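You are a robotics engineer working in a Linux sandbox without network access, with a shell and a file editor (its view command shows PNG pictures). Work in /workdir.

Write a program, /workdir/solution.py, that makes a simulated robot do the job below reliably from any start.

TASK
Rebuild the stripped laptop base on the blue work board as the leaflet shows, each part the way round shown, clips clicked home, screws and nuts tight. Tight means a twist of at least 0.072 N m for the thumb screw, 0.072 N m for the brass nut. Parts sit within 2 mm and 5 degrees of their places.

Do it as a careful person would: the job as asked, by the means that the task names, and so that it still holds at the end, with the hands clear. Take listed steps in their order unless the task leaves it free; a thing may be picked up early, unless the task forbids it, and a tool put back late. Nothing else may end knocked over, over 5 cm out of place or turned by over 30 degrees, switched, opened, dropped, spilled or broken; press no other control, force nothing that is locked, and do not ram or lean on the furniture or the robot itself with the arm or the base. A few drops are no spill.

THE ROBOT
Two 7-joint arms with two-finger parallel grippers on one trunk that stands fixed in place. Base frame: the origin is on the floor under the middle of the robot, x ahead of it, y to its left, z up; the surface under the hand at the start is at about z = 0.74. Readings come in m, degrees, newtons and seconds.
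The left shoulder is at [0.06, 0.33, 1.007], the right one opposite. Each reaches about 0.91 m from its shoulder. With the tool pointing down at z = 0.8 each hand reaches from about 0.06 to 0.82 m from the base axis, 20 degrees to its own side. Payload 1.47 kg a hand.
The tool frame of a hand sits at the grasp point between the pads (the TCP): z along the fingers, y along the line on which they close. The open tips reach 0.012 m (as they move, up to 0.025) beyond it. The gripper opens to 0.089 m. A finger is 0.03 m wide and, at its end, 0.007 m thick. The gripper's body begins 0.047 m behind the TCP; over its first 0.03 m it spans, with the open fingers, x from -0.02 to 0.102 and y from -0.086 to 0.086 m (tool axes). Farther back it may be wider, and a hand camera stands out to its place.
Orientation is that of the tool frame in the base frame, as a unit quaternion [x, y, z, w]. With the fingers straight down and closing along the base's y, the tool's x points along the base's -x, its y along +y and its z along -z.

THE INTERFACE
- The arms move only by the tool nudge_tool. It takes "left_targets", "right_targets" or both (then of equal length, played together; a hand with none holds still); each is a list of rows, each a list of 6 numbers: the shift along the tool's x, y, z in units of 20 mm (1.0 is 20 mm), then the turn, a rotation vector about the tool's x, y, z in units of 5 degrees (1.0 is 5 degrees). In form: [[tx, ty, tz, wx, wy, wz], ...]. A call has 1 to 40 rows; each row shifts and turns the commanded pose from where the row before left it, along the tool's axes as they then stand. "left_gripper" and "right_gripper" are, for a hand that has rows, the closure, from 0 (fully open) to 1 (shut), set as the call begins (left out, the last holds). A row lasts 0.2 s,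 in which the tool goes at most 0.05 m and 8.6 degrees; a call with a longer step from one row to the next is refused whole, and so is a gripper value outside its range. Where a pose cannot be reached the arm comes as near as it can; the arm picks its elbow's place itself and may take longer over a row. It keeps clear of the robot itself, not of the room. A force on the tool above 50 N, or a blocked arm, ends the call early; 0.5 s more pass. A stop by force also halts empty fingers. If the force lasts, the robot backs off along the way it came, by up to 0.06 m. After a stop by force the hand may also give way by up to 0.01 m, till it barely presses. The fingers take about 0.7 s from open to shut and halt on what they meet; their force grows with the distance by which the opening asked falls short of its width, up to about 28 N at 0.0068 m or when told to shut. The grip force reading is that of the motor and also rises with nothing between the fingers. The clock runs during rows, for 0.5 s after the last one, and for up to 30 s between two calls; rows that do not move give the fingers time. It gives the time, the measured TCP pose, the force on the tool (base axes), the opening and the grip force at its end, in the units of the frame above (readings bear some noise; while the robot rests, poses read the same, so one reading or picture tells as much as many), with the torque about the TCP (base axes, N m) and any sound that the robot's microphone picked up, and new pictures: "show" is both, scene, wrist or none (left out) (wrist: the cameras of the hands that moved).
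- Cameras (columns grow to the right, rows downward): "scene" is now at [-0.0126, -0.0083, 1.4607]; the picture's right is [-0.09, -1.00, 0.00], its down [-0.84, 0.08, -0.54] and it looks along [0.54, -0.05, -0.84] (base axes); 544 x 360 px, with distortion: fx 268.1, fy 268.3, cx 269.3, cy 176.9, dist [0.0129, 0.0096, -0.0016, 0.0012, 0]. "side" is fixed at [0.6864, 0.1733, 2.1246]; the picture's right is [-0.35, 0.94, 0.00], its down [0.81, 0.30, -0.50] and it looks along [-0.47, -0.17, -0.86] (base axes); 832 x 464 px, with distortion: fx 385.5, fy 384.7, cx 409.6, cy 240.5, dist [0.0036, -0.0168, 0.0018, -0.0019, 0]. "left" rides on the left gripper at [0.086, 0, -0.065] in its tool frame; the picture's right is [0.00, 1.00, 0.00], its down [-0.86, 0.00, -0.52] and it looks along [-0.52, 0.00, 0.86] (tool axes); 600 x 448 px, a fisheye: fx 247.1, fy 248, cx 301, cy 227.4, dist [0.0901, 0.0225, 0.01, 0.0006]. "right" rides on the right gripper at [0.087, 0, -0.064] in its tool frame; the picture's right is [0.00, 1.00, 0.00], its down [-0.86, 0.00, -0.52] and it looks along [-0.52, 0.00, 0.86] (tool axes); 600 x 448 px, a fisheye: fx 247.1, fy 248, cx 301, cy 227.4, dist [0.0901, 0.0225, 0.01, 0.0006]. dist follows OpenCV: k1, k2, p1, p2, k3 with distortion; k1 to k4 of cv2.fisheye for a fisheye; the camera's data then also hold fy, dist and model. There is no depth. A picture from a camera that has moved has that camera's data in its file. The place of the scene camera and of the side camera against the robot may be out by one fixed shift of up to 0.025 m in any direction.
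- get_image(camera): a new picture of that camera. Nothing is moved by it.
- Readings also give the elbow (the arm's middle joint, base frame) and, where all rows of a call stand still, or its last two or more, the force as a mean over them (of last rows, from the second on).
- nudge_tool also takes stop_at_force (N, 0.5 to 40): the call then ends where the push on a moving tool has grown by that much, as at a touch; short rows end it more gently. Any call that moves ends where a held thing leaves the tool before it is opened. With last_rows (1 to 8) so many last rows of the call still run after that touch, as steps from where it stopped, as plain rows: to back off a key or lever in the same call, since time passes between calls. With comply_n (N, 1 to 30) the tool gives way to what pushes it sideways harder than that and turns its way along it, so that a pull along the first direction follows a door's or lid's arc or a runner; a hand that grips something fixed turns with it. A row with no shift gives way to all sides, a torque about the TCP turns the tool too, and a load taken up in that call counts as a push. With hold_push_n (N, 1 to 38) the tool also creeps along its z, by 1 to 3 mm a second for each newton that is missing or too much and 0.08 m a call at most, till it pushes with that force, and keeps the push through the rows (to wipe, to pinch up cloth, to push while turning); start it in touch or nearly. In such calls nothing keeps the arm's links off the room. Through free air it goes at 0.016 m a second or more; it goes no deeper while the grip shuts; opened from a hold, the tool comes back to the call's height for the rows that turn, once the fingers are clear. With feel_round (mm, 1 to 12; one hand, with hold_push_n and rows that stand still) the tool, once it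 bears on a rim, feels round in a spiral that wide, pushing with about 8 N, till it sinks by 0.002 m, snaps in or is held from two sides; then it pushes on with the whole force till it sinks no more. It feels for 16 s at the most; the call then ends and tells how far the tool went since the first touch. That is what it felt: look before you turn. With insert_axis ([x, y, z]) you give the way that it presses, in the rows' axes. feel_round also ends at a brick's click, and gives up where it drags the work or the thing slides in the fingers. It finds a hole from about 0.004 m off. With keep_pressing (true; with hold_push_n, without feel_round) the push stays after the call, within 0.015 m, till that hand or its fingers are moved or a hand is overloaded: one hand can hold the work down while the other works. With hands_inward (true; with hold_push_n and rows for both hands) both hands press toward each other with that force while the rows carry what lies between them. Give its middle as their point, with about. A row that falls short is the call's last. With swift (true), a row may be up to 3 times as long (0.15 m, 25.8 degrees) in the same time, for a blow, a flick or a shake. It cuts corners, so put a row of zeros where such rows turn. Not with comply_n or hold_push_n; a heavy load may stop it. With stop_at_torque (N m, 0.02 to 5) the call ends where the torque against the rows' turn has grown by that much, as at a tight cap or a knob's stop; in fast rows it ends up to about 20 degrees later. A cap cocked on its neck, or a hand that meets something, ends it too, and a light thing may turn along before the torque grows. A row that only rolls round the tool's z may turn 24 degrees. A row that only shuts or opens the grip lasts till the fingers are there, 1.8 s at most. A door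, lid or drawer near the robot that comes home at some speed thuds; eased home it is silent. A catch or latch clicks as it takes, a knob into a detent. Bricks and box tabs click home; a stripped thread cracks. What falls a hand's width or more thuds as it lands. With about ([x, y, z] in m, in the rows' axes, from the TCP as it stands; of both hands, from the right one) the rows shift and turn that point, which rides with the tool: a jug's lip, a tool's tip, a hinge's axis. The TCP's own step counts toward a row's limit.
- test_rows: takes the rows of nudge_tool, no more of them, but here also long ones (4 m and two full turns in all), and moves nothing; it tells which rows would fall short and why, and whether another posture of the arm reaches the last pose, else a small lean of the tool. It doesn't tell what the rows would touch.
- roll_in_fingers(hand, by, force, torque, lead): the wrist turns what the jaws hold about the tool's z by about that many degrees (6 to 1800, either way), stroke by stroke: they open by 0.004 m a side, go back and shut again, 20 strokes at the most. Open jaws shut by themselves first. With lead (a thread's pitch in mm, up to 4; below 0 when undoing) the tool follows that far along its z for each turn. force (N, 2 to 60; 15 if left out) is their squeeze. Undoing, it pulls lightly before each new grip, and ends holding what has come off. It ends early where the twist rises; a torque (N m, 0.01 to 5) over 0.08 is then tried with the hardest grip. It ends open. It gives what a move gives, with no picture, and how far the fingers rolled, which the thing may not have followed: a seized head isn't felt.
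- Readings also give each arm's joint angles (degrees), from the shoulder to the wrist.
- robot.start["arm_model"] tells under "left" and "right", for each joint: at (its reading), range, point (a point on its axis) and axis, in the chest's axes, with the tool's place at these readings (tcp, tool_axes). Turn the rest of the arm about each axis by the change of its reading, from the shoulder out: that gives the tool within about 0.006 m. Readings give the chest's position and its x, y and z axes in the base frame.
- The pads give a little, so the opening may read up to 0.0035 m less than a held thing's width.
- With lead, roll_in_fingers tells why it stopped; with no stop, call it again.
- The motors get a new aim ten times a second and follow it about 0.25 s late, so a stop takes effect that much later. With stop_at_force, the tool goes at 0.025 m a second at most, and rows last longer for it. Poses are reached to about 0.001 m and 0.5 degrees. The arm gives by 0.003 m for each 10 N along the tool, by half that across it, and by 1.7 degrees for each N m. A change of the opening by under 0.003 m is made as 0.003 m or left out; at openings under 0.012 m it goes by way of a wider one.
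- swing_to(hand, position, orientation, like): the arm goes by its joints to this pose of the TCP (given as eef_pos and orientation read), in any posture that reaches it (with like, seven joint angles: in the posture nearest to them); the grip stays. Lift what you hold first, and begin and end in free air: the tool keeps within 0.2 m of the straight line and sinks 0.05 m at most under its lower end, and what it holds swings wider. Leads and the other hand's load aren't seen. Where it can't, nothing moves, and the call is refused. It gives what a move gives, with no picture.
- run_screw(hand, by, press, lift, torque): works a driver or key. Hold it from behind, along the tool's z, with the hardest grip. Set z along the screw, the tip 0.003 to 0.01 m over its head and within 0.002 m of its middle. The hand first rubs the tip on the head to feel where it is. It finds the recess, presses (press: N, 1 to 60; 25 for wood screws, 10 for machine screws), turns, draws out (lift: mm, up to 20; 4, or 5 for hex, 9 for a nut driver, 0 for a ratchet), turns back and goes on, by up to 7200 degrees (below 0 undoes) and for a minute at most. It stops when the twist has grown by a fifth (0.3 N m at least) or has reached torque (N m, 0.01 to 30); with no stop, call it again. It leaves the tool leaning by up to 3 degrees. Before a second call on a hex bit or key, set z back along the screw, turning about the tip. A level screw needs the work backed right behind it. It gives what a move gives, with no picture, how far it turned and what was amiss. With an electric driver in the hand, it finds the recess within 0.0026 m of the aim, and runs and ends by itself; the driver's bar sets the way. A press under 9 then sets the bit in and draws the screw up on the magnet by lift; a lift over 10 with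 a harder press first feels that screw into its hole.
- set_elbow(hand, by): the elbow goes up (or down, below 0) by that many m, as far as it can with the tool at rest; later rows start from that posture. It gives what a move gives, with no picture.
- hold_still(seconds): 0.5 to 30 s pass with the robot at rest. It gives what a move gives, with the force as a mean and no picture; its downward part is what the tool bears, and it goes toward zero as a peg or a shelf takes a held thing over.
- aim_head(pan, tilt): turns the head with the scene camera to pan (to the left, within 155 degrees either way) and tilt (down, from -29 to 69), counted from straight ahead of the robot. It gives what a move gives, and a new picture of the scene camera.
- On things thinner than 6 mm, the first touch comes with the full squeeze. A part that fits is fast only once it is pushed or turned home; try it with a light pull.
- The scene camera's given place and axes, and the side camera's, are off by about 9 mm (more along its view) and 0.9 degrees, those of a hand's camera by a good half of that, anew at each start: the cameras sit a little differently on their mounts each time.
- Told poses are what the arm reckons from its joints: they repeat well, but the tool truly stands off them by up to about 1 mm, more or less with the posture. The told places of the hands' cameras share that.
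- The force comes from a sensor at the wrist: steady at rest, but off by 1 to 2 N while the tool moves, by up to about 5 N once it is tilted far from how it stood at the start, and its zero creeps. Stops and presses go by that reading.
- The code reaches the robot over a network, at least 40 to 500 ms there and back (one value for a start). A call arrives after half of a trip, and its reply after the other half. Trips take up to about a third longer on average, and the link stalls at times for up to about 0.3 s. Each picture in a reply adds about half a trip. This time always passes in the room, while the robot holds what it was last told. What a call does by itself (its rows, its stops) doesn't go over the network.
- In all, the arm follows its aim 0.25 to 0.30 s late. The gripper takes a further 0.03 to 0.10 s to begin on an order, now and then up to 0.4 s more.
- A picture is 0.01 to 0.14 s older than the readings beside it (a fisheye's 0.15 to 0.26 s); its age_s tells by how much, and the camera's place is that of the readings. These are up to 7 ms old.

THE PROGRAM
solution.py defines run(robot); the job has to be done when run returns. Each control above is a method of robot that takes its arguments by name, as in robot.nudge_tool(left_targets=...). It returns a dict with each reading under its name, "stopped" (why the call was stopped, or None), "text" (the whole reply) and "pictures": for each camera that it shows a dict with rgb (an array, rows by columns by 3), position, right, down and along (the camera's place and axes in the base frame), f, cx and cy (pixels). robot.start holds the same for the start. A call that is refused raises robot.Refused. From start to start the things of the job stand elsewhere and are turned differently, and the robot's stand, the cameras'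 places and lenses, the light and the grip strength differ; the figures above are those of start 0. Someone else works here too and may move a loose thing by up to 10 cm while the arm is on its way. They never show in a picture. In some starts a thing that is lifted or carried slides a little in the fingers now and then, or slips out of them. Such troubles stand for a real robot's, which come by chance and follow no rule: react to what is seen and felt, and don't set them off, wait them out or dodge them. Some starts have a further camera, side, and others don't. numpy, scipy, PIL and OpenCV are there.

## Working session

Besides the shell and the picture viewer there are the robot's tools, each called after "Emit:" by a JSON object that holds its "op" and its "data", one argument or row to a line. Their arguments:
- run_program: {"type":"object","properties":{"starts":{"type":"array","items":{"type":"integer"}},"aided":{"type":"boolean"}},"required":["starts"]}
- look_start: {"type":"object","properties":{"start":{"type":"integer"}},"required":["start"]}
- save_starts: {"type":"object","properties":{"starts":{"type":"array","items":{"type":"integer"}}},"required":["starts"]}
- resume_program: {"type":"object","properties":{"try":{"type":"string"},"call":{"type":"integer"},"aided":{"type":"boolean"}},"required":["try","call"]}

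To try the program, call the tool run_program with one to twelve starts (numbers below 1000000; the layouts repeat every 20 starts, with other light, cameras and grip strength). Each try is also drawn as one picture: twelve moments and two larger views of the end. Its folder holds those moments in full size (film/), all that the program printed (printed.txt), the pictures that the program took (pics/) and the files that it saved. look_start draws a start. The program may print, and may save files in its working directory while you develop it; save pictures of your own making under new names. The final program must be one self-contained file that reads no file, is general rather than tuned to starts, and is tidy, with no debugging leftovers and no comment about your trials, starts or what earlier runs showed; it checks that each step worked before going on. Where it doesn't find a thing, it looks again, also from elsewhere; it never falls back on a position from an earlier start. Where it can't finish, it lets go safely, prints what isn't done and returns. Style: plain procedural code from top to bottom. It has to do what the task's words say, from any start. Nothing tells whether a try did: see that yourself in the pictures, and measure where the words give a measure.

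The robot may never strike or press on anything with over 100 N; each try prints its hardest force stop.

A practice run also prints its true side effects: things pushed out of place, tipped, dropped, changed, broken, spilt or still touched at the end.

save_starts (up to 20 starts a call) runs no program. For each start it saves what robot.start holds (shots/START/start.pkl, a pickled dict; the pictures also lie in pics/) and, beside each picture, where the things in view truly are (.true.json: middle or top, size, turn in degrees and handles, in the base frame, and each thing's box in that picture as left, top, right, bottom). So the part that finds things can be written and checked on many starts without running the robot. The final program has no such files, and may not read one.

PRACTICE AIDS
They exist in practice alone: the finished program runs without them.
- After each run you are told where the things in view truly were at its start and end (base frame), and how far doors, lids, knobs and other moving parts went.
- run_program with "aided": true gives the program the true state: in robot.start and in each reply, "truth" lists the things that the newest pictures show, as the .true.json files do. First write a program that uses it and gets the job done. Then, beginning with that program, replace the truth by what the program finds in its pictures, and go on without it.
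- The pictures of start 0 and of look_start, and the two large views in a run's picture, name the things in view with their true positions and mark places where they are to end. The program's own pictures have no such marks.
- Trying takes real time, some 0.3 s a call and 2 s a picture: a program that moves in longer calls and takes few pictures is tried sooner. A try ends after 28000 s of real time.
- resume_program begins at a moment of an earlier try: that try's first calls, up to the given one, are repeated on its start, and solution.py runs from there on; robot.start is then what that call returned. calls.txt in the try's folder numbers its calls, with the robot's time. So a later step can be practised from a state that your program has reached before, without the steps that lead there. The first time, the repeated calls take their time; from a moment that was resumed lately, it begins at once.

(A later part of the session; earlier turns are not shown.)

```bash
cd /workdir/dev; cat mk.sh p1_geom.py p2_models.py
```

```text
cd /workdir/dev; cat p1_geom.py p2_models.py p2b_colour.py p2c_tones.py p3_fit.py $(ls p[4-9]*.py 2>/dev/null) > core.py
"""Rebuilds the stripped laptop base, part by part, in the order of the leaflet."""
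import math

import cv2
import numpy as np
from scipy.spatial.transform import Rotation

# Lengths are in mm and angles in degrees; metres appear only in the talk with the robot.
# A pose is a 4 x 4 matrix. A part's own frame has its origin under the part's middle and
# the axes that the laptop base has when the part is fitted: x to the back, y to the left.


# ---------------------------------------------------------------- poses and cameras

def shift(x=0.0, y=0.0, z=0.0):
    pose = np.eye(4)
    pose[:3, 3] = x, y, z
    return pose


def spin(vector):
    pose = np.eye(4)
    pose[:3, :3] = Rotation.from_rotvec(vector, degrees=True).as_matrix()
    return pose


def turn(axis, angle):
    return spin(np.eye(3)["xyz".index(axis)] * angle)


def inverse(pose):
    return np.linalg.inv(pose)


def carry(pose, points):
    return np.asarray(points, float) @ pose[:3, :3].T + pose[:3, 3]


def unit(vectors):
    return vectors / (np.linalg.norm(vectors, axis=-1, keepdims=True) + 1e-12)


def rotation_of(pose):
    return Rotation.from_matrix(pose[:3, :3]).as_rotvec(degrees=True)


def yaw_of(pose):
    return math.degrees(math.atan2(pose[1, 0] - pose[0, 1], pose[0, 0] + pose[1, 1]))


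def tilt_of(pose):
    return math.degrees(math.acos(np.clip(pose[2, 2], -1, 1)))


def wrap(angle, period=360.0):
    return (angle + period / 2) % period - period / 2


def project(view, points):
    """Pixels at which a view shows points that are given in the robot's frame."""
    q = (np.asarray(points, float) - view["pose"][:3, 3]) @ view["pose"][:3, :3]
    k = view["dist"]
    if view["model"] == "fisheye":
        radius = np.hypot(q[..., 0], q[..., 1]) + 1e-9
        angle = np.arctan2(radius, q[..., 2])
        a2 = angle * angle
        scale = angle * (1 + a2 * (k[0] + a2 * (k[1] + a2 * (k[2] + a2 * k[3])))) / radius
    else:
        depth = np.maximum(q[..., 2], 1e-3)
        r2 = np.minimum((q[..., 0] ** 2 + q[..., 1] ** 2) / depth ** 2, 4.0)
        scale = (1 + r2 * (k[0] + r2 * k[1])) / depth
    return np.stack([q[..., 0] * scale * view["f"] + view["cx"], q[..., 1] * scale * view["fy"] + view["cy"]], -1)


def sample(image, pixels):
    pixels = pixels.astype(np.float32)
    return cv2.remap(image, pixels[..., 0], pixels[..., 1], cv2.INTER_LINEAR, borderMode=cv2.BORDER_REPLICATE)


# ---------------------------------------------------------------- shapes of the things

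def prism(ring, z0, z1, top, side=None, place=np.eye(4)):
    """A convex solid: an anticlockwise outline raised from z0 to z1. With z0 == z1 it is a print."""
    ring = np.array(ring, float)
    count = len(ring)
    along = unit(np.roll(ring, -1, 0) - ring)
    normals = np.r_[np.c_[along[:, 1], -along[:, 0], np.zeros(count)], [[0, 0, 1], [0, 0, -1]]]
    printed = z0 == z1
    upper = carry(place, np.c_[ring, np.full(count, z1 + 0.02 * printed)])
    lower = carry(place, np.c_[ring, np.full(count, z0)])
    normals = normals @ place[:3, :3].T
    edges = []
    for i in range(count):
        j = (i + 1) % count
        edges.append((upper[i], upper[j], normals[-2], normals[-2] if printed else normals[i], True))
        if not printed:
            edges.append((lower[i], lower[j], normals[-1], normals[i], True))
            edges.append((lower[j], upper[j], normals[i], normals[j], normals[i] @ normals[j] < 0.6))
    corners = np.r_[upper, lower]
    middle = (corners.min(0) + corners.max(0)) / 2
    return {"normals": normals, "limits": np.sum(normals * np.r_[upper, upper[:1], lower[:1]], 1),
            "colours": [side or top] * count + [top, side or top], "edges": edges, "corners": corners,
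            "middle": middle, "radius": np.linalg.norm(corners - middle, axis=1).max(), "printed": printed}


def arc(x, y, radius, first, last, count):
    angles = np.radians(np.linspace(first, last, count))
    return list(zip(x + radius * np.cos(angles), y + radius * np.sin(angles)))


def box(x0, x1, y0, y1, z0, z1, top, side=None, corner=0.0):
    ring = [(x1, y1), (x0, y1), (x0, y0), (x1, y0)]
    if corner:
        inset = [(x1 - corner, y1 - corner), (x0 + corner, y1 - corner), (x0 + corner, y0 + corner), (x1 - corner, y0 + corner)]
        ring = [p for i, (x, y) in enumerate(inset) for p in arc(x, y, corner, 90 * i, 90 * i + 90, 4)]
    return prism(ring, z0, z1, top, side)


def disc(x, y, radius, z0, z1, top, side=None, place=np.eye(4)):
    count = 24 if radius > 3 else 12
    return prism(arc(x, y, radius * (1 + 3.3 / count ** 2), 0, 360 - 360 / count, count), z0, z1, top, side, place)


def oval(half_length, radius, z, colour):
    return prism(arc(0, half_length - radius, radius, 0, 180, 9) + arc(0, radius - half_length, radius, 180, 360, 9), z, z, colour)


def pipe(points, z, radius, colour):
    solids = []
    for (x0, y0), (x1, y1) in zip(points, points[1:]):
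        place = shift(x0, y0, z) @ turn("z", math.degrees(math.atan2(y1 - y0, x1 - x0))) @ turn("y", 90)
        solids.append(disc(0, 0, radius, -0.4, math.hypot(x1 - x0, y1 - y0) + 0.4, colour, place=place))
    return solids


def guides(x0, x1, y0, y1, z0, z1, leg, colour):
    """Four angles round the corners of a rectangle."""
    solids = []
    for x, inward_x in ((x0, 1), (x1, -1)):
        for y, inward_y in ((y0, 1), (y1, -1)):
            for length_x, length_y in ((leg, 0), (0, leg)):
                solids.append(box(*sorted([x - 2 * inward_x, x + length_x * inward_x]),
                                  *sorted([y - 2 * inward_y, y + length_y * inward_y]), z0, z1, colour))
    return solids


SHAPES = {
    "base": [
        box(-105, 105, -150, 150, -3, 0, "shell"),
        box(55, 97, -62, 130, 0, 0, "panel"), box(42, 94, -130, -78, 0, 0, "panel"),
        box(-76, 38, -145, 34.5, 0, 0, "panel"), box(-68, 22, 47, 113.5, 0, 0, "panel"),
        box(-57, 13, 98, 104, 0, 1.6, "black"), box(-57, 13, 56, 62, 0, 1.6, "black"),
        box(17.5, 20.5, 65, 95, 0, 5.5, "any"), box(28, 42, 80, 90, 0, 4.4, "plastic"),
        box(-55, 5, 141, 145.5, 0, 4.4, "plastic"), box(27, 45.7, 128.2, 149, 0, 4.3, "any"),
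        *[disc(x, y, 4, 0, 4.4, "plastic") for x, y in ((35, 98), (35, 72), (1, 128), (-51, 128))],
        *[disc(x, y, 3.4, 0, 7, "plastic") for x, y in ((28, -138), (6, -20), (-46, -20), (-54, -100), (-8, -92))],
        *[disc(x, y, 4.9, 0, 7, "plastic") for x, y in ((28, 22), (-64, -138))],
        *[disc(x, y, 2, 0, 13, "any") for x, y in ((28, 22), (-64, -138))],
        *[disc(-90, y, 2.2, 0, 9, "any") for y in (130, 70, -70, -130)],
        *[box(x - 4.4, x + 4.4, y - 4.4, y + 4.4, 0, 7, "brass", "plastic", 1.5) for x, y in ((28, -66), (-64, 22))],
        *guides(52, 100, -66.5, 134.5, 0, 6.8, 16, "plastic"), *guides(39.7, 96.3, -132.3, -75.7, 0, 5.2, 10, "plastic"),
        *guides(-61.4, 17.4, 52.6, 107.4, 0, 5.5, 10, "plastic"),
        *[box(x0, x1, y, y + 2.7, 0, 11.4, "shell") for x0, x1, y in ((48.5, 105, 147.3), (-105, -64, 147.3), (0, 105, -150), (-105, -47, -150))],
        box(102.3, 105, -150, -67, 0, 11.4, "shell"), box(95, 105, 140, 150, 0, 14.3, "shell"), box(95, 105, -150, -145, 0, 14.3, "shell"),
        *[box(*sorted([x * x0, x * 113.5]), *sorted([y * y0, y * 158.5]), -3, 3.5, "shell")
          for x in (1, -1) for y in (1, -1) for x0, y0 in ((106, 120.5), (75, 151))]],
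    "fan": [
        prism(arc(10, 10, 18, 0, 90, 8) + [(-28, 28), (-28, -28), (28, -28)], 0, 10, "casing", "black"),
        disc(-1, 1, 16.7, 10, 10, "black"),
        box(-39, -28, -8, 8, 0, 3, "cream")],
    "speaker": [
        box(-8, 8, -24, 24, 0, 13, "black", corner=2),
        box(-6, 6, 24, 35, 0, 4.5, "blue"), box(-6, 6, -35, -24, 0, 4.5, "blue"),
        disc(0, 29.7, 2.3, 4.5, 4.5, "hole"), disc(0, -29.7, 2.3, 4.5, 4.5, "hole"),
        oval(15.4, 5.6, 13.2, "trim"), oval(12.9, 3.9, 13.21, "black")],
    "drive": [
        box(-39, 39, -27, 27, 0, 8, "white", "black", corner=2),
        box(23, 33, -22, 22, 8, 8, "blue"),
        box(35, 39, -13, 13, 8, 8, "gold")],
    "switch card": [
        box(-8, 8, -18, 18, 0, 2, "orange", corner=2),
        box(-7, 7, -7, 7, 2, 9, "steel"),
        disc(0, 0, 4, 9, 9, "black"),
        disc(0, 13, 1.75, 2, 2, "hole"), disc(0, -13, 1.75, 2, 2, "hole")],
    "port card": [
        box(-32, 32, -11, 11, 0, 1.6, "red", corner=2),
        box(3, 17, -3, 11, 1.6, 8.6, "steel"), box(-17, -3, -3, 11, 1.6, 8.6, "steel"),
        disc(26, -6, 1.8, 1.6, 1.6, "hole"), disc(-26, -6, 1.8, 1.6, 1.6, "hole")],
    "jack": [
        box(-7, 7, -8, 8, 0, 13, "black"),
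        box(-7, 7, 2.2, 8, 13, 13, "orange"),
        box(-5, -1, -7.8, -4.4, 13, 13, "red"),
        disc(0, 6.5, 4.6, 8, 8, "orange", place=turn("z", 180) @ turn("x", 90)),
        disc(0, 6.5, 2.6, 8.01, 8.01, "hole", place=turn("z", 180) @ turn("x", 90))],
    "mainboard": [
        box(-54, 54, -88, 88, 0, 1.6, "green", corner=3),
        *[disc(x, y, 5.2, 1.6, 1.6, "ring") for x, y in ((46, 80), (-46, 80), (46, -8), (-46, -80))],
        box(13, 35, 8, 68, 1.6, 4.6, "bed"), box(-39, -17, 8, 68, 1.6, 4.6, "bed"),
        box(39.8, 43.6, 11, 65, 1.6, 5.1, "cream"), box(-12.4, -8.6, 11, 65, 1.6, 5.1, "cream"),
        box(-10, 30, -54, -14, 1.6, 4.8, "cream"),
        box(-44.5, -23.5, -38, -14, 1.6, 4.6, "bed"),
        disc(-32, -59, 10, 1.6, 3.6, "bed"), box(-38, -26, -61, -57, 3.6, 3.6, "gold"),
        box(35.4, 44, -48.6, -19.6, 1.6, 8.6, "plastic"),
        box(7, 15, -88, -74, 1.6, 7.6, "steel"), box(-10, 5, -88, -74, 1.6, 8.6, "steel"), box(-28, -13, -88, -74, 1.6, 13.6, "steel"),
        *[disc(10, y, 3, 1.6, 8, "brass") for y in (-6, -62)], *[disc(10, y, 1.4, 8, 13, "steel") for y in (-6, -62)],
        *guides(8.7, 39.3, 3.7, 72.3, 1.6, 6.6, 7, "steel"), *guides(-43.3, -12.7, 3.7, 72.3, 1.6, 6.6, 7, "steel"),
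        *guides(-47.8, -20.2, -41.3, -10.7, 1.6, 6.5, 6, "steel")],
    "screw": [
        disc(0, 0, 5.8, 1, 10, "knurl"), disc(0, 0, 4, 0, 1, "knurl"), disc(0, 0, 1.4, -5, 0, "knurl")],
    "processor": [
        prism([(17.5, 17.5), (-11.5, 17.5), (-17.5, 11.5), (-17.5, -17.5), (17.5, -17.5)], 0, 1.5, "green"),
        prism([(-6.5, 17.5), (-11.5, 17.5), (-17.5, 11.5), (-17.5, 6.5)], 1.5, 1.5, "gold"),
        box(-11, 12.6, -12.6, 11, 1.5, 2.7, "white", corner=1.5)],
    "heat sink": [
        box(-16.7, 16.7, -19.7, 19.7, 0, 2, "copper", corner=1),
        box(-6, 6, 19.7, 34, 0, 1.6, "steel"), box(-6, 6, -34, -19.7, 0, 1.6, "steel"),
        disc(0, 28, 1.9, 1.6, 1.6, "hole"), disc(0, -28, 1.9, 1.6, 1.6, "hole"),
        box(51, 100, -52.3, -42, -17, 1.5, "fins"),
        *pipe([(-13, 0), (16, 0), (28, -2.5), (35, -9), (38, -19), (39, -33), (43, -43), (54, -47), (100, -47)], 4.5, 2.7, "copper")],
    "nut": [
        disc(0, 0, 6.3, 0, 10, "brass", "dull brass"),
        disc(0, 0, 1.7, 10, 10, "hole"), disc(0, 0, 1.7, 0, 0, "hole", place=turn("x", 180))],
    "memory": [
        box(-15, 15, -34, 34, 0, 3, "green"),
        box(11, 15, -31.5, 9, 3, 3, "gold"), box(11, 15, 13, 32, 3, 3, "gold"),
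        *[box(-12.4, 6.5, y - 6.5, y + 6.5, 3, 4.2, "black") for y in (-24, -8, 8, 24)]],
    "cell": [disc(0, 0, 10, 0, 3.2, "white", "steel")],
    "radio card": [
        box(-13.5, 13.5, -15, 15, 0, 1.4, "blue"),
        box(9.5, 13.5, -13.5, 13.5, 1.4, 1.4, "any"),
        box(-10, 7, -12, 12, 1.4, 2.9, "white")],
    "battery": [
        box(-23.5, 23.5, -100, 100, 0, 18, "black", corner=1),
        box(-18.1, 18.1, -22, 78.3, 18, 18, "white"), box(-18.1, 18.1, 78.3, 92.2, 18, 18, "red"),
        box(-23.5, -17, -76, -54, 18, 18, "gold")],
    "sticker": [box(-6.5, 6.5, -45, 45, 0, 0.1, "cream")],
    "foam": [
        box(-11, 11, -45, 45, 0, 9, "pink"),
        disc(0, 25, 1.7, 9, 9, "hole"), disc(0, -25, 1.7, 9, 9, "hole")],
}


# The ways in which a thing can lie, if there are more than one.
LIES = {
    "speaker": [np.eye(4), turn("y", 90), turn("y", 180)],
    "jack": [np.eye(4), turn("y", 90), turn("y", -90), turn("x", 90), turn("x", -90), turn("y", 180)],
    "nut": [np.eye(4), turn("y", 90)],
    "screw": [turn("y", 90), turn("y", 180)],
    "heat sink": [np.eye(4), spin([-4, -9, 0])],
}


def corners_of(solids, pose=np.eye(4)):
    return carry(pose, np.concatenate([solid["corners"] for solid in solids]))


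def middle_of(name, pose):
    return carry(pose, SHAPES[name][0]["middle"])
```

```bash
cd /workdir/dev; cat p2b_colour.py p2c_tones.py p3_fit.py
```

```text
# ---------------------------------------------------------------- colours

# Usual brightness, blueness and greenness of each material, then the spread of each.
COLOURS = {
    "any": (0.00, 0.10, 0.00, 0.90, 0.70, 0.30),
    "hole": (-0.80, 0.10, 0.00, 0.55, 0.70, 0.18),
    "shell": (-0.81, 0.06, -0.01, 0.34, 0.08, 0.03),
    "panel": (0.39, 0.05, 0.02, 0.14, 0.04, 0.02),
    "plastic": (-0.22, 0.09, 0.01, 0.38, 0.05, 0.03),
    "casing": (0.39, 0.11, 0.03, 0.12, 0.05, 0.02),
    "black": (-0.85, 0.26, 0.00, 0.42, 0.19, 0.03),
    "bed": (-0.67, 0.19, 0.08, 0.44, 0.08, 0.13),
    "cream": (0.25, -0.09, 0.07, 0.38, 0.13, 0.05),
    "blue": (0.03, 0.96, 0.06, 0.23, 0.14, 0.04),
    "trim": (0.36, 0.10, 0.01, 0.26, 0.05, 0.02),
    "steel": (0.08, 0.10, 0.04, 0.48, 0.21, 0.11),
    "knurl": (-0.07, 0.20, 0.01, 0.38, 0.16, 0.02),
    "white": (0.56, 0.17, 0.00, 0.15, 0.04, 0.02),
    "gold": (0.23, -0.38, 0.15, 0.25, 0.18, 0.05),
    "orange": (0.07, -0.72, 0.15, 0.21, 0.17, 0.05),
    "red": (-0.17, -0.59, -0.35, 0.19, 0.21, 0.08),
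    "green": (-0.13, 0.28, 0.30, 0.27, 0.09, 0.09),
    "ring": (0.09, -0.16, 0.02, 0.38, 0.27, 0.03),
    "copper": (0.05, -0.59, -0.03, 0.29, 0.16, 0.03),
    "fins": (-0.77, -0.33, -0.09, 0.37, 0.36, 0.06),
    "brass": (-0.21, -0.53, 0.30, 0.55, 0.12, 0.17),
    "pink": (0.28, -0.07, -0.17, 0.28, 0.05, 0.02),
    "board": (-0.22, 0.73, 0.02, 0.21, 0.06, 0.02),
    "table": (-0.22, 0.10, 0.02, 0.20, 0.06, 0.02),
    "dull brass": (-0.66, 0.02, 0.14, 0.14, 0.23, 0.06),
}
COLOUR_NAMES = list(COLOURS)
COLOUR_TABLE = np.array(list(COLOURS.values()), np.float32)


def tones_of(picture):
    """Brightness, blueness and greenness of each pixel, in light that is evened out by the blue board's colour."""
    small = cv2.resize(picture, None, fx=0.125, fy=0.125, interpolation=cv2.INTER_AREA) + 4
    logs = np.log(small)
    blueness = logs[..., 2] - logs[..., 0]
    board = (blueness > 0.45) & (blueness < 1.2) & (small[..., 1] > 40) & (small[..., 1] > small[..., 0] * 1.2)
    gains = np.ones(3)
    if board.sum() > 20:
        middle = np.median(logs[board], 0)
        board &= np.abs(logs - middle).max(2) < 0.5
        weight = cv2.GaussianBlur(board.astype(np.float32), (0, 0), 7)
        shading = cv2.GaussianBlur((logs - middle).mean(2) * board, (0, 0), 7) / (weight + 0.05)
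        gains = np.exp(-cv2.resize(shading, picture.shape[1::-1]))[..., None] * (np.array([75, 115, 165]) / np.exp(middle))
    red, green, blue = np.log(picture * gains + 10).astype(np.float32).transpose(2, 0, 1)
    return np.dstack([(red + green + blue) / 3 - 4.8, blue - red, green - (red + blue) / 2])


def likeness(tones, colours):
    table = COLOUR_TABLE[colours]
    return 0.1 + 0.9 * np.exp(-0.25 * np.sum(((tones - table[..., :3]) / table[..., 3:]) ** 2, -1))


def density(tones, middle, spread):
    """A bell with long tails: how usual these tones are for a colour."""
    return (1 + np.sum(((tones - middle) / spread) ** 2, -1) / 5) ** -4 / np.prod(spread, -1)


# ---------------------------------------------------------------- fitting a shape to pictures

def cast(solids, eye, targets):
    """First solid face on the line from the eye to each target: its colour, and the share of the way to it."""
    lines = targets - eye
    lengths = np.linalg.norm(lines, axis=1)
    nearest = np.full(len(targets), np.inf)
    colours = np.full(len(targets), COLOUR_NAMES.index("any"))
    for solid in solids:
        to_middle = solid["middle"] - eye
        near = np.flatnonzero(to_middle @ to_middle - (lines @ to_middle / lengths) ** 2 <= solid["radius"] ** 2)
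        if len(near) == 0:
            continue
        rates = lines[near] @ solid["normals"].T
        rates[np.abs(rates) < 1e-9] = 1e-9
        shares = (solid["limits"] - solid["normals"] @ eye) / rates
        entries = np.where(rates < 0, shares, -np.inf)
        faces = entries.argmax(1)
        entry = entries.max(1)
        hit = (entry > 0) & (entry < np.where(rates > 0, shares, np.inf).min(1)) & (entry < nearest[near])
        nearest[near[hit]] = entry[hit]
        colours[near[hit]] = np.array([COLOUR_NAMES.index(c) for c in solid["colours"]])[faces[hit]]
    return colours, nearest


def in_sight(view, points, blockers=()):
    """Which points lie in the usable part of the picture with no finger or other blocker before them."""
    pixels = project(view, points)
    height, width = view["tones"].shape[:2]
    seen = (pixels[:, 0] > 5) & (pixels[:, 0] < width - 6) & (pixels[:, 1] > 5) & (pixels[:, 1] < height - 6)
    if view["model"] == "fisheye":
        seen &= (np.hypot(pixels[:, 0] - width / 2, pixels[:, 1] - height / 2) < 0.49 * width) & (pixels[:, 1] < 0.87 * height)
    for solids, pose in list(view["blockers"]) + list(blockers):
        back = inverse(pose)
        seen &= cast(solids, carry(back, view["pose"][:3, 3]), carry(back, points))[1] > 1
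    return seen


def outline(solids, pose, view, blockers=(), most=450):
    """Points on the edges that the view shows, with each edge's direction and the colours to both sides."""
    eye = carry(inverse(pose), view["pose"][:3, 3])
    start, end, first, second, sharp = (np.array(column) for column in zip(*[e for s in solids for e in s["edges"]]))
    faces_first, faces_second = np.sum((eye - start) * first, 1) > 0, np.sum((eye - start) * second, 1) > 0
    shown = (faces_first != faces_second) | (faces_first & sharp)
    start, end = start[shown], end[shown]
    lengths = np.linalg.norm(end - start, axis=1)
    pixel = np.linalg.norm(start.mean(0) - eye) / view["f"]
    steps = np.arange(0.3 * pixel, lengths.sum(), max(1.2 * pixel, lengths.sum() / (2 * most)))
    index = np.searchsorted(np.cumsum(lengths), steps)
    along = unit(end - start)[index]
    points = end[index] - along * (np.cumsum(lengths)[index] - steps)[:, None]
    distances = np.linalg.norm(points - eye, axis=1)
    aside = unit(np.cross(along, points - eye)) * (distances / view["f"])[:, None]
    colours, shares = cast(solids, eye, np.r_[points - 1.2 * aside, points + 1.2 * aside, points - 0.2 * aside, points + 0.2 * aside])
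    colours, shares = colours.reshape(4, -1), shares.reshape(4, -1)
    keep = (shares[2:].min(0) > 1 - 1.5 / distances) & (colours[0] != colours[1]) & np.all(colours[:2] == colours[2:], 0)
    keep &= in_sight(view, carry(pose, points), blockers)
    return points[keep], along[keep], aside[keep], colours[0, keep], colours[1, keep]


def edge_strengths(solids, pose, view, reach, blockers=()):
    """For each outline point, how much the picture looks like that edge at steps along its normal."""
    points, along, aside, before, after = outline(solids, pose, view, blockers)
    if len(points) < 8:
        return None
    pixels = project(view, carry(pose, points))
    tangents = unit(project(view, carry(pose, points + 0.1 * along)) - pixels)
    normals = np.c_[-tangents[:, 1], tangents[:, 0]]
    normals *= np.sign(np.sum(normals * (project(view, carry(pose, points + aside)) - pixels), 1))[:, None]
    steps = np.arange(-reach - 2, reach + 2.01, 0.5)
    line = pixels[:, None] + normals[:, None] * steps[:, None]
    grey = sum(sample(view["picture"], line + tangents[:, None] * k) for k in (-0.8, 0, 0.8)) / 3
    slopes = np.linalg.norm(grey[:, 5:-3] - grey[:, 3:-5], axis=2)
    tones = sample(view["tones"], line)
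    match = likeness(tones[:, :-8], before[:, None]) * likeness(tones[:, 8:], after[:, None])
    return {"points": points, "pixels": pixels, "normals": normals, "steps": steps[4:-4], "slopes": slopes,
            "strengths": slopes / (slopes + 12) * match}


def edge_offsets(edges, expected, reach):
    """The likeliest place of each edge along its normal, to a fraction of a pixel, and its weight."""
    slopes, steps = edges["slopes"], edges["steps"]
    peaks = np.zeros(slopes.shape, bool)
    peaks[:, 1:-1] = (slopes[:, 1:-1] >= slopes[:, :-2]) & (slopes[:, 1:-1] > slopes[:, 2:])
    rated = edges["strengths"] * peaks / (1 + ((steps - expected[:, None]) / reach) ** 4)
    rows, best = np.arange(len(slopes)), np.clip(rated.argmax(1), 1, len(steps) - 2)
    left, middle, right = slopes[rows, best - 1], slopes[rows, best], slopes[rows, best + 1]
    return steps[best] + 0.25 * np.clip((left - right) / np.minimum(left - 2 * middle + right, -1e-6), -1, 1), rated[rows, best]


def common_offset(edges, reach):
    """The shift of the whole outline in the picture that suits all edges best, as offsets along the normals."""
    grid = np.arange(-reach, reach + 0.1, 0.75)
    shifts = np.array([(u, v) for u in grid for v in grid if math.hypot(u, v) <= reach])
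    offsets = edges["normals"] @ shifts.T
    columns = np.clip(np.rint((offsets - edges["steps"][0]) * 2).astype(int), 0, len(edges["steps"]) - 1)
    totals = np.take_along_axis(edges["strengths"], columns, 1).sum(0)
    return offsets[:, np.argmax(totals * (1 - 0.1 * np.sum(shifts ** 2, 1) / reach ** 2))]


def adjust(scene, spreads, reaches, searches=True):
    """Least squares on edges. scene(values) lists (solids, pose, view, blockers); spreads are the values' priors.

    Returns the values and the share of outline points that ended on an edge of the picture."""
    spreads = np.array(spreads, float)
    values, agreement = np.zeros(len(spreads)), 0.0
    for stage, reach in enumerate(reaches):
        found = []
        for number, (solids, pose, view, blockers) in enumerate(scene(values)):
            edges = edge_strengths(solids, pose, view, reach + 1, blockers)
            if edges:
                rough = searches and stage == 0
                expected = common_offset(edges, reach) if rough else np.zeros(len(edges["points"]))
                offsets, weights = edge_offsets(edges, expected, min(reach, 2.5) if rough else reach)
                found.append((number, edges, offsets, weights))
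        if not found:
            return values, 0.0

        def misses(trial):
            placed = scene(trial)
            return np.concatenate([np.sum((project(placed[n][2], carry(placed[n][1], e["points"])) - e["pixels"]) * e["normals"], 1) - o
                                   for n, e, o, _ in found])

        weights = np.concatenate([w for *_, w in found])
        errors = misses(values)
        rates = np.array([(misses(values + 0.01 * step) - errors) / 0.01 for step in np.eye(len(values))]).T
        change = np.zeros(len(values))
        for softness in np.geomspace(reach, max(0.4, reach / 4), 5):
            trust = 2 * weights / (1 + ((errors + rates @ change) / softness) ** 2)
            change = -np.linalg.solve((rates.T * trust) @ rates + np.diag(spreads ** -2), (rates.T * trust) @ errors + values / spreads ** 2)
        values = values + change
        agreement = float(np.mean(np.minimum(weights / 0.15, 1) * np.exp(-(errors + rates @ change) ** 2)))
    return values, agreement


def fit(solids, pose, views, spreads, reaches=(6, 3, 2, 1.5), axes=np.eye(4), blockers=()):
    """Refines a pose. The spreads limit its shifts along and turns about the given axes, through its middle."""
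    corners = np.concatenate([s["corners"] for s in solids])
    pivot = shift(*carry(pose, corners.mean(0)))
    pivot[:3, :3] = axes[:3, :3]
    local = inverse(pivot) @ pose

    def moved(values):
        return pivot @ shift(*values[:3]) @ spin(values[3:]) @ local

    values, agreement = adjust(lambda v: [(solids, moved(v), view, blockers) for view in views], spreads, reaches)
    return moved(values), agreement
```

```bash
cd /workdir/dev; cat p4_robot.py p5_look.py; cat data.py; cat t2.py t2h.py
```

```text
# ---------------------------------------------------------------- moving the hands

HANDS = ("left", "right")
DOWN = np.diag([-1.0, 1.0, -1.0, 1.0])
FULL_GAP = 88.8
REACH = 712.0
STILL = [0.0] * 6

world = {}


def ask(control, **arguments):
    reply = getattr(world["robot"], control)(**arguments)
    world["readings"].update(reply)
    return reply


def reading(hand, name):
    return np.array(world["readings"][f"{hand}_{name}"], float)


def tool_pose(hand):
    pose = shift(*1000 * reading(hand, "eef_pos"))
    pose[:3, :3] = Rotation.from_quat(reading(hand, "orientation")).as_matrix()
    return pose


def gap_of(hand):
    return 1000 * float(reading(hand, "finger_gap"))


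def tip_length(gap):
    """How far the fingertips reach beyond the tool's point; they swing on an arc as they close."""
    return math.sqrt(54.5 ** 2 - (gap / 2 - 8.5) ** 2) - 29


def fingers(gap, margin=0.0):
    """The two fingers as solids in the tool's frame: pad, backing and link."""
    solids = []
    for half_width, inner, outer, behind, length in ((15, 0, 7, 0, 40), (11, 7, 14, 17, 43), (20, 3, 48, 45, 50)):
        end = tip_length(gap) - behind + margin
        for side in (1, -1):
            y0, y1 = sorted([side * (gap / 2 + inner - margin), side * (gap / 2 + outer + margin)])
            solids.append(box(-half_width - margin, half_width + margin, y0, y1, end - length, end, "black"))
    return solids


def from_shoulder(hand, point):
    """Distance and bearing of a point from a hand's shoulder, seen from above."""
    x, y = np.array(point[:2]) - 1000 * np.array(world["readings"]["arm_model"][hand]["point"][0][:2])
    return math.hypot(x, y), math.degrees(math.atan2(y, x))


def wrist_angle(hand, pose):
    """The turn of the wrist that a pose needs, from 0 to 360; the wrist cannot pass from one end to the other."""
    return (yaw_of(pose @ DOWN) - from_shoulder(hand, pose[:3, 3])[1]) % 360


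def present_wrist_angle(hand):
    joint = reading(hand, "joint angles")[6]
    by_joint = 180 + (joint if hand == "left" else -joint)
    return by_joint + wrap(wrist_angle(hand, tool_pose(hand)) - by_joint)


def upright(hand, point, wrist):
    """The tool pointing down at a point, with the wrist at the given angle."""
    return shift(*point) @ turn("z", wrist + from_shoulder(hand, point)[1]) @ DOWN


def rows_through(hand, stops, stride):
    """Rows that take a hand from where it is through the given poses, turning the way that its wrist allows."""
    poses, wrist, rows = [tool_pose(hand)], present_wrist_angle(hand), []
    for stop in stops:
        start = poses[-1]
        yaws = [yaw_of(pose @ DOWN) for pose in (start, stop)]
        leans = [rotation_of(turn("z", -yaw) @ pose @ DOWN) for yaw, pose in zip(yaws, (start, stop))]
        swing = from_shoulder(hand, stop[:3, 3])[1] - from_shoulder(hand, start[:3, 3])[1]
        twist = wrap(yaws[1] - yaws[0])
        if abs(wrist + twist - swing - 180) > max(192, abs(wrist - 180) + 8):
            twist -= math.copysign(360, wrist + twist - swing - 180)
        wrist += twist - swing
        way = stop[:3, 3] - start[:3, 3]
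        count = math.ceil(max(np.linalg.norm(way) / stride, math.hypot(twist, np.linalg.norm(leans[1] - leans[0])) / 8.2, 1))
        for share in np.arange(1, count + 1) / count:
            poses.append(shift(*start[:3, 3] + share * way) @ turn("z", yaws[0] + share * twist)
                         @ spin(leans[0] + share * (leans[1] - leans[0])) @ DOWN)
    for before, after in zip(poses, poses[1:]):
        step = inverse(before) @ after
        rows.append(np.r_[step[:3, 3] / 20, rotation_of(step) / 5].tolist())
    return rows


def closure(gap):
    return float(np.clip(1 - gap / FULL_GAP, 0, 1))


def move(paths, gaps=None, stride=45.0, rest=0, **options):
    """Takes each hand through its list of poses, then rests for some rows. Returns the last reply."""
    rows = {hand: rows_through(hand, stops, stride) for hand, stops in paths.items()}
    count = max(len(r) for r in rows.values()) + rest
    options.update({f"{hand}_gripper": closure(gap) for hand, gap in (gaps or {}).items()})
    for first in range(0, count, 40):
        reply = ask("nudge_tool", **{f"{hand}_targets": (r + [STILL] * count)[first:min(first + 40, count)] for hand, r in rows.items()}, **options)
        if reply["stopped"]:
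            break
    return reply


def set_gap(hand, gap):
    return ask("nudge_tool", **{f"{hand}_targets": [STILL], f"{hand}_gripper": closure(gap)})


def ease_posture(hand, pose):
    """Goes to a pose in free air with the elbow above the line from shoulder to hand."""
    side = 1 if hand == "left" else -1
    like = [-side * from_shoulder(hand, pose[:3, 3])[1], 5, 0, 110, 0, 65, side * (wrist_angle(hand, pose) - 180)]
    ask("swing_to", hand=hand, position=(pose[:3, 3] / 1000).tolist(), orientation=Rotation.from_matrix(pose[:3, :3]).as_quat().tolist(), like=like)


# ---------------------------------------------------------------- looking for things

def lines_of_sight(view):
    """The direction in which each pixel looks, in the camera's axes."""
    angles = np.radians(np.arange(0, 88 if view["model"] == "fisheye" else 60, 0.25))
    ahead = np.c_[np.sin(angles), 0 * angles, np.cos(angles)]
    radii = (project({**view, "pose": np.eye(4)}, ahead)[:, 0] - view["cx"]) / view["f"]
    rows, columns = np.indices(view["picture"].shape[:2])
    x, y = (columns - view["cx"]) / view["f"], (rows - view["cy"]) / view["fy"]
    radius = np.hypot(x, y) + 1e-9
    angle = np.interp(radius, radii, angles)
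    return np.dstack([x / radius * np.sin(angle), y / radius * np.sin(angle), np.cos(angle)]).astype(np.float32)


def colour_density(tones, colours):
    table = COLOUR_TABLE[colours]
    return density(tones, table[..., :3], table[..., 3:])


def ground_density(tones):
    """How usual each pixel's tones are for bare board or table, going by the pixels round it."""
    coarse = cv2.medianBlur(np.clip(tones[::4, ::4] * 64 + 128.5, 0, 255).astype(np.uint8), 13)
    local = (cv2.resize(coarse, tones.shape[1::-1], interpolation=cv2.INTER_NEAREST).astype(np.float32) - 128) / 64
    grounds = [COLOUR_NAMES.index(c) for c in ("board", "table")]
    bare = np.clip(2.5 * np.maximum(*[likeness(local, c) for c in grounds]) - 0.5, 0, 1)
    lit = density(tones, local, np.float32([0.08, 0.05, 0.03]))
    shaded = density(tones, local - np.float32([0.2, 0, 0]), np.float32([0.16, 0.06, 0.03]))
    return bare * (0.7 * lit + 0.2 * shaded) + (0.42 - 0.4 * bare) * sum(colour_density(tones, c) for c in grounds) + 1.0


def make_view(camera, picture):
    told = shift(*1000 * np.array(picture["position"]))
    told[:3, :3] = np.array([picture["right"], picture["down"], picture["along"]]).T
    view = {key: picture[key] for key in ("f", "fy", "cx", "cy", "dist", "model")}
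    view.update(camera=camera, told=told, pose=told @ world["mounts"].get(camera, np.eye(4)), blockers=[],
                picture=picture["rgb"].astype(np.float32))
    view["tones"] = tones_of(view["picture"])
    if camera in HANDS:
        view["tool"] = tool_pose(camera)
        view["blockers"] = [(fingers(gap_of(camera), 0.6), view["tool"])]
    if camera not in world["rays"]:
        world["rays"][camera] = lines_of_sight(view)
    return view


def look(camera):
    return make_view(camera, ask("get_image", camera=camera)["pictures"][camera])


def covered(solids, pose, view, step=1):
    """The rows and columns of the pixels that a shape covers, and its colours there."""
    height, width = view["tones"].shape[:2]
    pixels = project(view, corners_of(solids, pose))
    margin = 2 + 0.1 * np.ptp(pixels, axis=0).max()
    low, high = np.maximum(pixels.min(0) - margin, 0).astype(int), np.minimum(pixels.max(0) + margin, [width, height]).astype(int)
    rows, columns = (grid.ravel() for grid in np.mgrid[low[1]:max(high[1], low[1]):step, low[0]:max(high[0], low[0]):step])
    camera = inverse(pose) @ view["pose"]
    colours, shares = cast(solids, camera[:3, 3], carry(camera, world["rays"][view["camera"]][rows, columns]))
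    hit = np.isfinite(shares)
    return rows[hit], columns[hit], colours[hit]


def usual_of(view):
    """For each pixel, how well it is explained without a further thing; 0 where the view shows nothing of use."""
    if "usual" not in view:
        view["usual"] = ground_density(view["tones"])
        rays = world["rays"][view["camera"]][::4, ::4]
        seen = in_sight(view, carry(view["pose"], 400 * rays.reshape(-1, 3))).reshape(rays.shape[:2])
        view["usual"] *= cv2.resize(seen.astype(np.uint8), view["usual"].shape[::-1], interpolation=cv2.INTER_NEAREST)
    return view["usual"]


def explain(name, pose, views):
    """Marks a known thing in the views, so that it is not taken for another."""
    for view in views:
        usual = usual_of(view)
        rows, columns, colours = covered(SHAPES[name], pose, view, 2 if name in ("base", "mainboard") else 1)
        for colour in np.unique(colours):
            mask = np.zeros(usual.shape, np.uint8)
            mask[rows[colours == colour], columns[colours == colour]] = 1
            mask = (cv2.dilate(mask, np.ones((5, 5))) > 0) & (usual > 0)
            usual[mask] = np.maximum(usual[mask], 2 * colour_density(view["tones"][mask], colour) + 30)


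def evidence(view, rows, columns, colours):
    """How much better these pixels suit the given colours than what is expected there anyway."""
    usual = usual_of(view)[rows, columns]
    return np.clip(np.log((colour_density(view["tones"][rows, columns], colours) + 0.3) / (usual + 1e-3)), -3, 3) * (usual > 0)


def pixels_at(view, points):
    height, width = view["tones"].shape[:2]
    pixels = np.rint(project(view, points)).astype(int)
    return np.clip(pixels[..., 1], 0, height - 1), np.clip(pixels[..., 0], 0, width - 1)


def stencil(name, lie):
    """A lying thing seen from above: points with their colours and weights. Those round its rim weigh against it."""
    solids = SHAPES[name]
    corners = corners_of(solids, lie)
    lie = shift(*-middle_of(name, lie)[:2], -corners[:, 2].min()) @ lie
    low, high = corners_of(solids, lie).min(0), corners_of(solids, lie).max(0)
    step = math.sqrt(np.prod(high[:2] - low[:2]) / {"heat sink": 500, "base": 400}.get(name, 40 + 1.2 * max(high - low)))
    x, y = np.meshgrid(*[np.arange(-2.5 * step, h - l + 3 * step, step) + l for l, h in zip(low[:2], high[:2])])
    floor, eye = np.c_[x.ravel(), y.ravel(), 0 * x.ravel()], np.array([0, 0, 5000.0])
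    colours, shares = cast(solids, carry(inverse(lie), eye), carry(inverse(lie), floor))
    inside = np.isfinite(shares)
    away = cv2.distanceTransform((~inside).reshape(x.shape).astype(np.uint8), cv2.DIST_L2, 3).ravel()
    rim = (away > 1.5) & (away < 2.5) if step < 3 else (away > 0) & (away < 1.5)
    floor[:, 2] = np.where(inside, 5000 * (1 - shares), high[2] / 2)
    counts = np.bincount(colours[inside])
    weights = counts[colours[inside]] ** -0.4
    return {"lie": lie, "points": np.r_[floor[inside], floor[rim]], "size": np.sort(high[:2] - low[:2]),
            "colours": np.r_[colours[inside], np.full(rim.sum(), counts.argmax())],
            "weights": np.r_[weights / weights.sum(), np.full(rim.sum(), -1 / rim.sum())]}


def rate_places(pattern, places, view, level):
    """How well a stencil suits a view at each place, given as x, y and yaw."""
    cos, sin = np.cos(np.radians(places[:, 2:])), np.sin(np.radians(places[:, 2:]))
    x, y, z = pattern["points"].T
    points = np.stack([places[:, :1] + cos * x - sin * y, places[:, 1:2] + sin * x + cos * y, level + z + 0 * cos], -1)
    marks = evidence(view, *pixels_at(view, points), pattern["colours"])
    return np.where(pattern["weights"] < 0, np.maximum(marks, 0), marks) @ pattern["weights"]


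def view_costs(views, points):
    """For each view and point, a figure that is low where the point is seen from near and from above."""
    costs = []
    for view in views:
        lines = view["pose"][:3, 3] - points
        seen = usual_of(view)[pixels_at(view, points)] > 0
        for dx, dy in ((15, 15), (15, -15), (-15, 15), (-15, -15)):
            seen = seen * (1 - 0.2 * (usual_of(view)[pixels_at(view, points + [dx, dy, 0])] == 0))
        costs.append(np.sum(lines ** 2, 1) / np.maximum(lines[:, 2], 1) / (seen + 1e-6))
    return np.array(costs)


def candidates(name, views, centre, extent, level, count):
    """The likeliest rough poses of a thing that lies at about this level, within an extent of the centre."""
    found = []
    for lie in LIES.get(name, [np.eye(4)]):
        pattern = stencil(name, lie)
        step = min(max(2.5, pattern["size"][0] / 5), 6 if name == "heat sink" else 30)
        yaw_step = min(30, math.degrees(2.2 * step / pattern["size"][1]))
        x, y = np.meshgrid(*[np.arange(-e, e + step / 2, step) + c for c, e in zip(centre, extent)])
        points = np.c_[x.ravel(), y.ravel(), np.full(x.size, level + 5)]
        costs = view_costs(views, points)
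        for number, view in enumerate(views):
            mine = points[(costs.argmin(0) == number) & (costs.min(0) < 1e4)]
            spots = mine[:, None] + np.array([(u, v, 0) for u in (-1, 0, 1) for v in (-1, 0, 1)]) * step * 1.2
            marks = np.max([evidence(view, *pixels_at(view, spots), c) for c in set(pattern["colours"])], 0)
            mine = mine[np.mean(marks > 0.7, 1) > 0.4]
            places = np.array([(*point[:2], yaw) for point in mine for yaw in np.arange(0, 360, yaw_step)]).reshape(-1, 3)
            if len(places):
                ratings = np.concatenate([rate_places(pattern, places[i:i + 2000], view, level) for i in range(0, len(places), 2000)])
                found += [(ratings[i], places[i], pattern, view, np.array([step, step, yaw_step])) for i in np.argsort(-ratings)[:300]]
    chosen = []
    for rating, place, pattern, view, steps in sorted(found, key=lambda item: -item[0]):
        near = [c for c in chosen if math.dist(c[0][:2], place[:2]) < 3 * steps[0]]
        if len(near) < 4 and not any(c[1] is pattern and abs(wrap(c[0][2] - place[2])) < 50 for c in near):
            chosen.append((place, pattern, view, steps))
        if len(chosen) == count or rating < 0:
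            break
    poses = []
    for place, pattern, view, steps in chosen:
        while steps[0] > 1:
            steps = steps / 2
            trials = place + steps * (np.indices((5, 5, 5)).reshape(3, -1).T - 2)
            place = trials[rate_places(pattern, trials, view, level).argmax()]
        poses.append(shift(*place[:2], level) @ turn("z", place[2]) @ pattern["lie"])
    return poses


def best_views(name, pose, views, count):
    costs = view_costs(views, middle_of(name, pose)[None])[:, 0]
    return [views[i] for i in np.argsort(costs)[:count] if costs[i] < 2.2 * costs.min()]


def suitability(name, pose, views):
    """How well the colours of the views suit a thing at this pose."""
    marks = []
    for view in views:
        rows, columns, colours = covered(SHAPES[name], pose, view, 3 if name in ("base", "mainboard") else 1)
        seen = usual_of(view)[rows, columns] > 0
        marks.append(evidence(view, rows[seen], columns[seen], colours[seen]))
    marks = np.concatenate(marks)
    return float(marks.mean()) if len(marks) > 30 else -3.0


def find(name, views, centre, extent, level, count=6):
    """Sightings of a thing, the best first, each with its pose and a rating."""
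    sightings = []
    for pose in candidates(name, views, centre, extent, level, count):
        near = best_views(name, pose, views, 3)
        eye = near[0]["pose"][:3, 3] - middle_of(name, pose)
        lifts = [shift(*eye * rise / eye[2]) @ pose for rise in (0, -8, -4, 4, 8, 14)[:6 if len(near) > 1 else 1]]
        pose = max(lifts, key=lambda lifted: suitability(name, lifted, near))
        pose, agreement = fit(SHAPES[name], pose, near, [3, 3, 3 if len(near) > 1 else 1, 3, 3, 5], (4, 2.5, 1.5))
        sightings.append({"name": name, "pose": pose, "rating": suitability(name, pose, near) + 4 * agreement})
    return sorted(sightings, key=lambda sighting: -sighting["rating"])


import sys,glob,pickle,time,json,re; sys.path.insert(0,'/workdir/dev')
import core
from core import *
import view as V
np.set_printoptions(precision=2,suppress=True,linewidth=170)
O={0:(0,0),1:(-50,100),11:(-50,100),2:(100,50),3:(100,200),4:(-50,150),5:(50,150),8:(50,150),12:(50,150),6:(0,200),18:(0,200),7:(100,150),9:(50,50),10:(100,100),15:(100,100),17:(100,100),13:(-50,0),14:(50,100),16:(100,0),19:(0,50)}
def true_base(s): return shift(490+O[s%20][0],-80+O[s%20][1],751)
def begin(start):
    world.clear(); world.update(readings=dict(start),mounts={},rays={})
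def load(run,pat='v*.pkl'):
    out=[]
    for f in sorted(glob.glob(f'/workdir/runs/{run}/{pat}')):
        p,r=pickle.load(open(f,'rb')); world['readings'].update(r); n=f.split('/')[-1][:-4]
        v=make_view(n.split('_')[-1],p); v['name']=n; v['rgb']=p['rgb']; out.append(v)
    return out
def overlay(view,items,c,size,N=300,g=0.75):
    p=dict(view,rgb=view['picture'].astype(np.uint8),position=view['pose'][:3,3]/1000,right=view['pose'][:3,0],down=view['pose'][:3,1],along=view['pose'][:3,2])
    c=np.array(c)/1000; size/=1000
    im=V.fv(p,c,size,size/N,g); o,ex,ey,n=V.facing(p,c,size,size/N); d=c-p['position']; d/=np.linalg.norm(d)
    for solids,pose in items:
        pts=carry(pose,outline(solids,pose,view)[0])/1000
        r=pts-p['position']; q=p['position']+r*((c-p['position'])@d/(r@d))[:,None]-o
        for u,v in zip(q@ex/(ex@ex),q@ey/(ey@ey)):
            if 0<=u<n-1 and 0<=v<n-1: im[int(v+.5),int(u+.5)]=(255,0,255)
    return im
import pickle, time
def keep(hands, tag):
    for h in hands:
        r = ask("get_image", camera=h)
        world["n"] += 1
        pickle.dump((r["pictures"][h], {k: v for k, v in world["readings"].items() if k not in ("pictures", "arm_model", "text", "truth")}), open(f"v{world['n']:03d}_{tag}_{h}.pkl", "wb"))
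        print(tag, h, world["readings"]["time"], tool_pose(h)[:3, 3], reading(h, "joint angles"), round(time.time() - world["t0"]))
def run(robot):
    world.update(robot=robot, readings=dict(robot.start), n=0, t0=time.time())
    pickle.dump(robot.start, open("start.pkl", "wb"))
    ox, oy = OFFS[min(range(20), key=lambda i: np.abs(np.array(LEFT0[i]) - robot.start["left_eef_pos"][:2]).sum() + np.abs(np.array(RIGHT0[i]) - robot.start["right_eef_pos"][:2]).sum())]
    base = shift(490 + ox, -80 + oy, 751)
    print(base[:3, 3])
    def looking(hand, aim, height, wrist):
        pose = upright(hand, carry(base, [aim[0], aim[1], height]), wrist)
        return pose @ shift(-40, 0, 0)
    W = {"left": 40, "right": 320}; S = {"left": 1, "right": -1}
    for h in HANDS:
        ease_posture(h, looking(h, (-150, 250 * S[h]), 200, W[h]))
    for x, y in ((-150, 250), (20, 250), (20, 400), (-150, 400)):
        move({h: [looking(h, (x, y * S[h]), 140, W[h])] for h in HANDS}, rest=1)
        keep(HANDS, "survey")
    for h in HANDS:
        move({h: [looking(h, (-150, 70 * S[h]), 140, W[h])]}, rest=1); keep([h], "survey")
        move({h: [looking(h, (-10, 0), 140, W[h])]}, rest=2); keep([h], "high")
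        for k in range(3):
            pose = upright(h, carry(base, [-20, -55, 55]), W[h] + S[h] * 85 * k)
            move({h: [pose]}, {h: 0}, rest=2); keep([h], "low")
        r = move({h: [shift(0, 0, -40) @ pose]}, stride=2, stop_at_force=4)
        print("touch", h, r["stopped"], tool_pose(h)[:3, 3], reading(h, "force"), world["readings"]["time"])
        pickle.dump(tool_pose(h), open(f"touch_{h}.pkl", "wb"))
        move({h: [shift(0, 0, 30) @ pose, looking(h, (-150, 400 * S[h]), 140, 180)]}, {h: 88})
OFFS=[(0, 0), (-50, 100), (100, 50), (100, 200), (-50, 150), (50, 150), (0, 200), (100, 150), (50, 150), (50, 50), (100, 100), (-50, 100), (50, 150), (-50, 0), (50, 100), (100, 100), (100, 0), (100, 100), (0, 200), (0, 50)]
LEFT0=[[0.4585, 0.0592], [0.443, 0.1347], [0.4449, 0.1281], [0.3911, 0.2476], [0.4453, 0.123], [0.4014, 0.2306], [0.4541, 0.4521], [0.3797, 0.2662], [0.4179, 0.3115], [0.4389, 0.1459], [0.4365, 0.153], [0.4457, 0.1246], [0.5137, 0.3527], [0.3791, 0.0994], [0.4695, 0.2282], [0.4174, 0.1999], [0.4487, 0.1146], [0.4032, 0.2276], [0.4194, 0.1954], [0.3621, 0.1504]]
RIGHT0=[[0.4277, -0.3881], [0.3568, -0.1607], [0.3937, -0.2439], [0.3893, -0.0488], [0.4071, -0.2205], [0.431, -0.1688], [0.4607, -0.0426], [0.4325, -0.1648], [0.3814, -0.0894], [0.396, -0.2402], [0.4288, -0.1741], [0.4361, -0.1571], [0.4603, -0.0446], [0.4003, -0.2313], [0.4591, -0.1857], [0.4308, -0.1716], [0.4291, -0.3414], [0.4617, -0.1922], [0.4502, -0.1084], [0.537, -0.2983]]
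```

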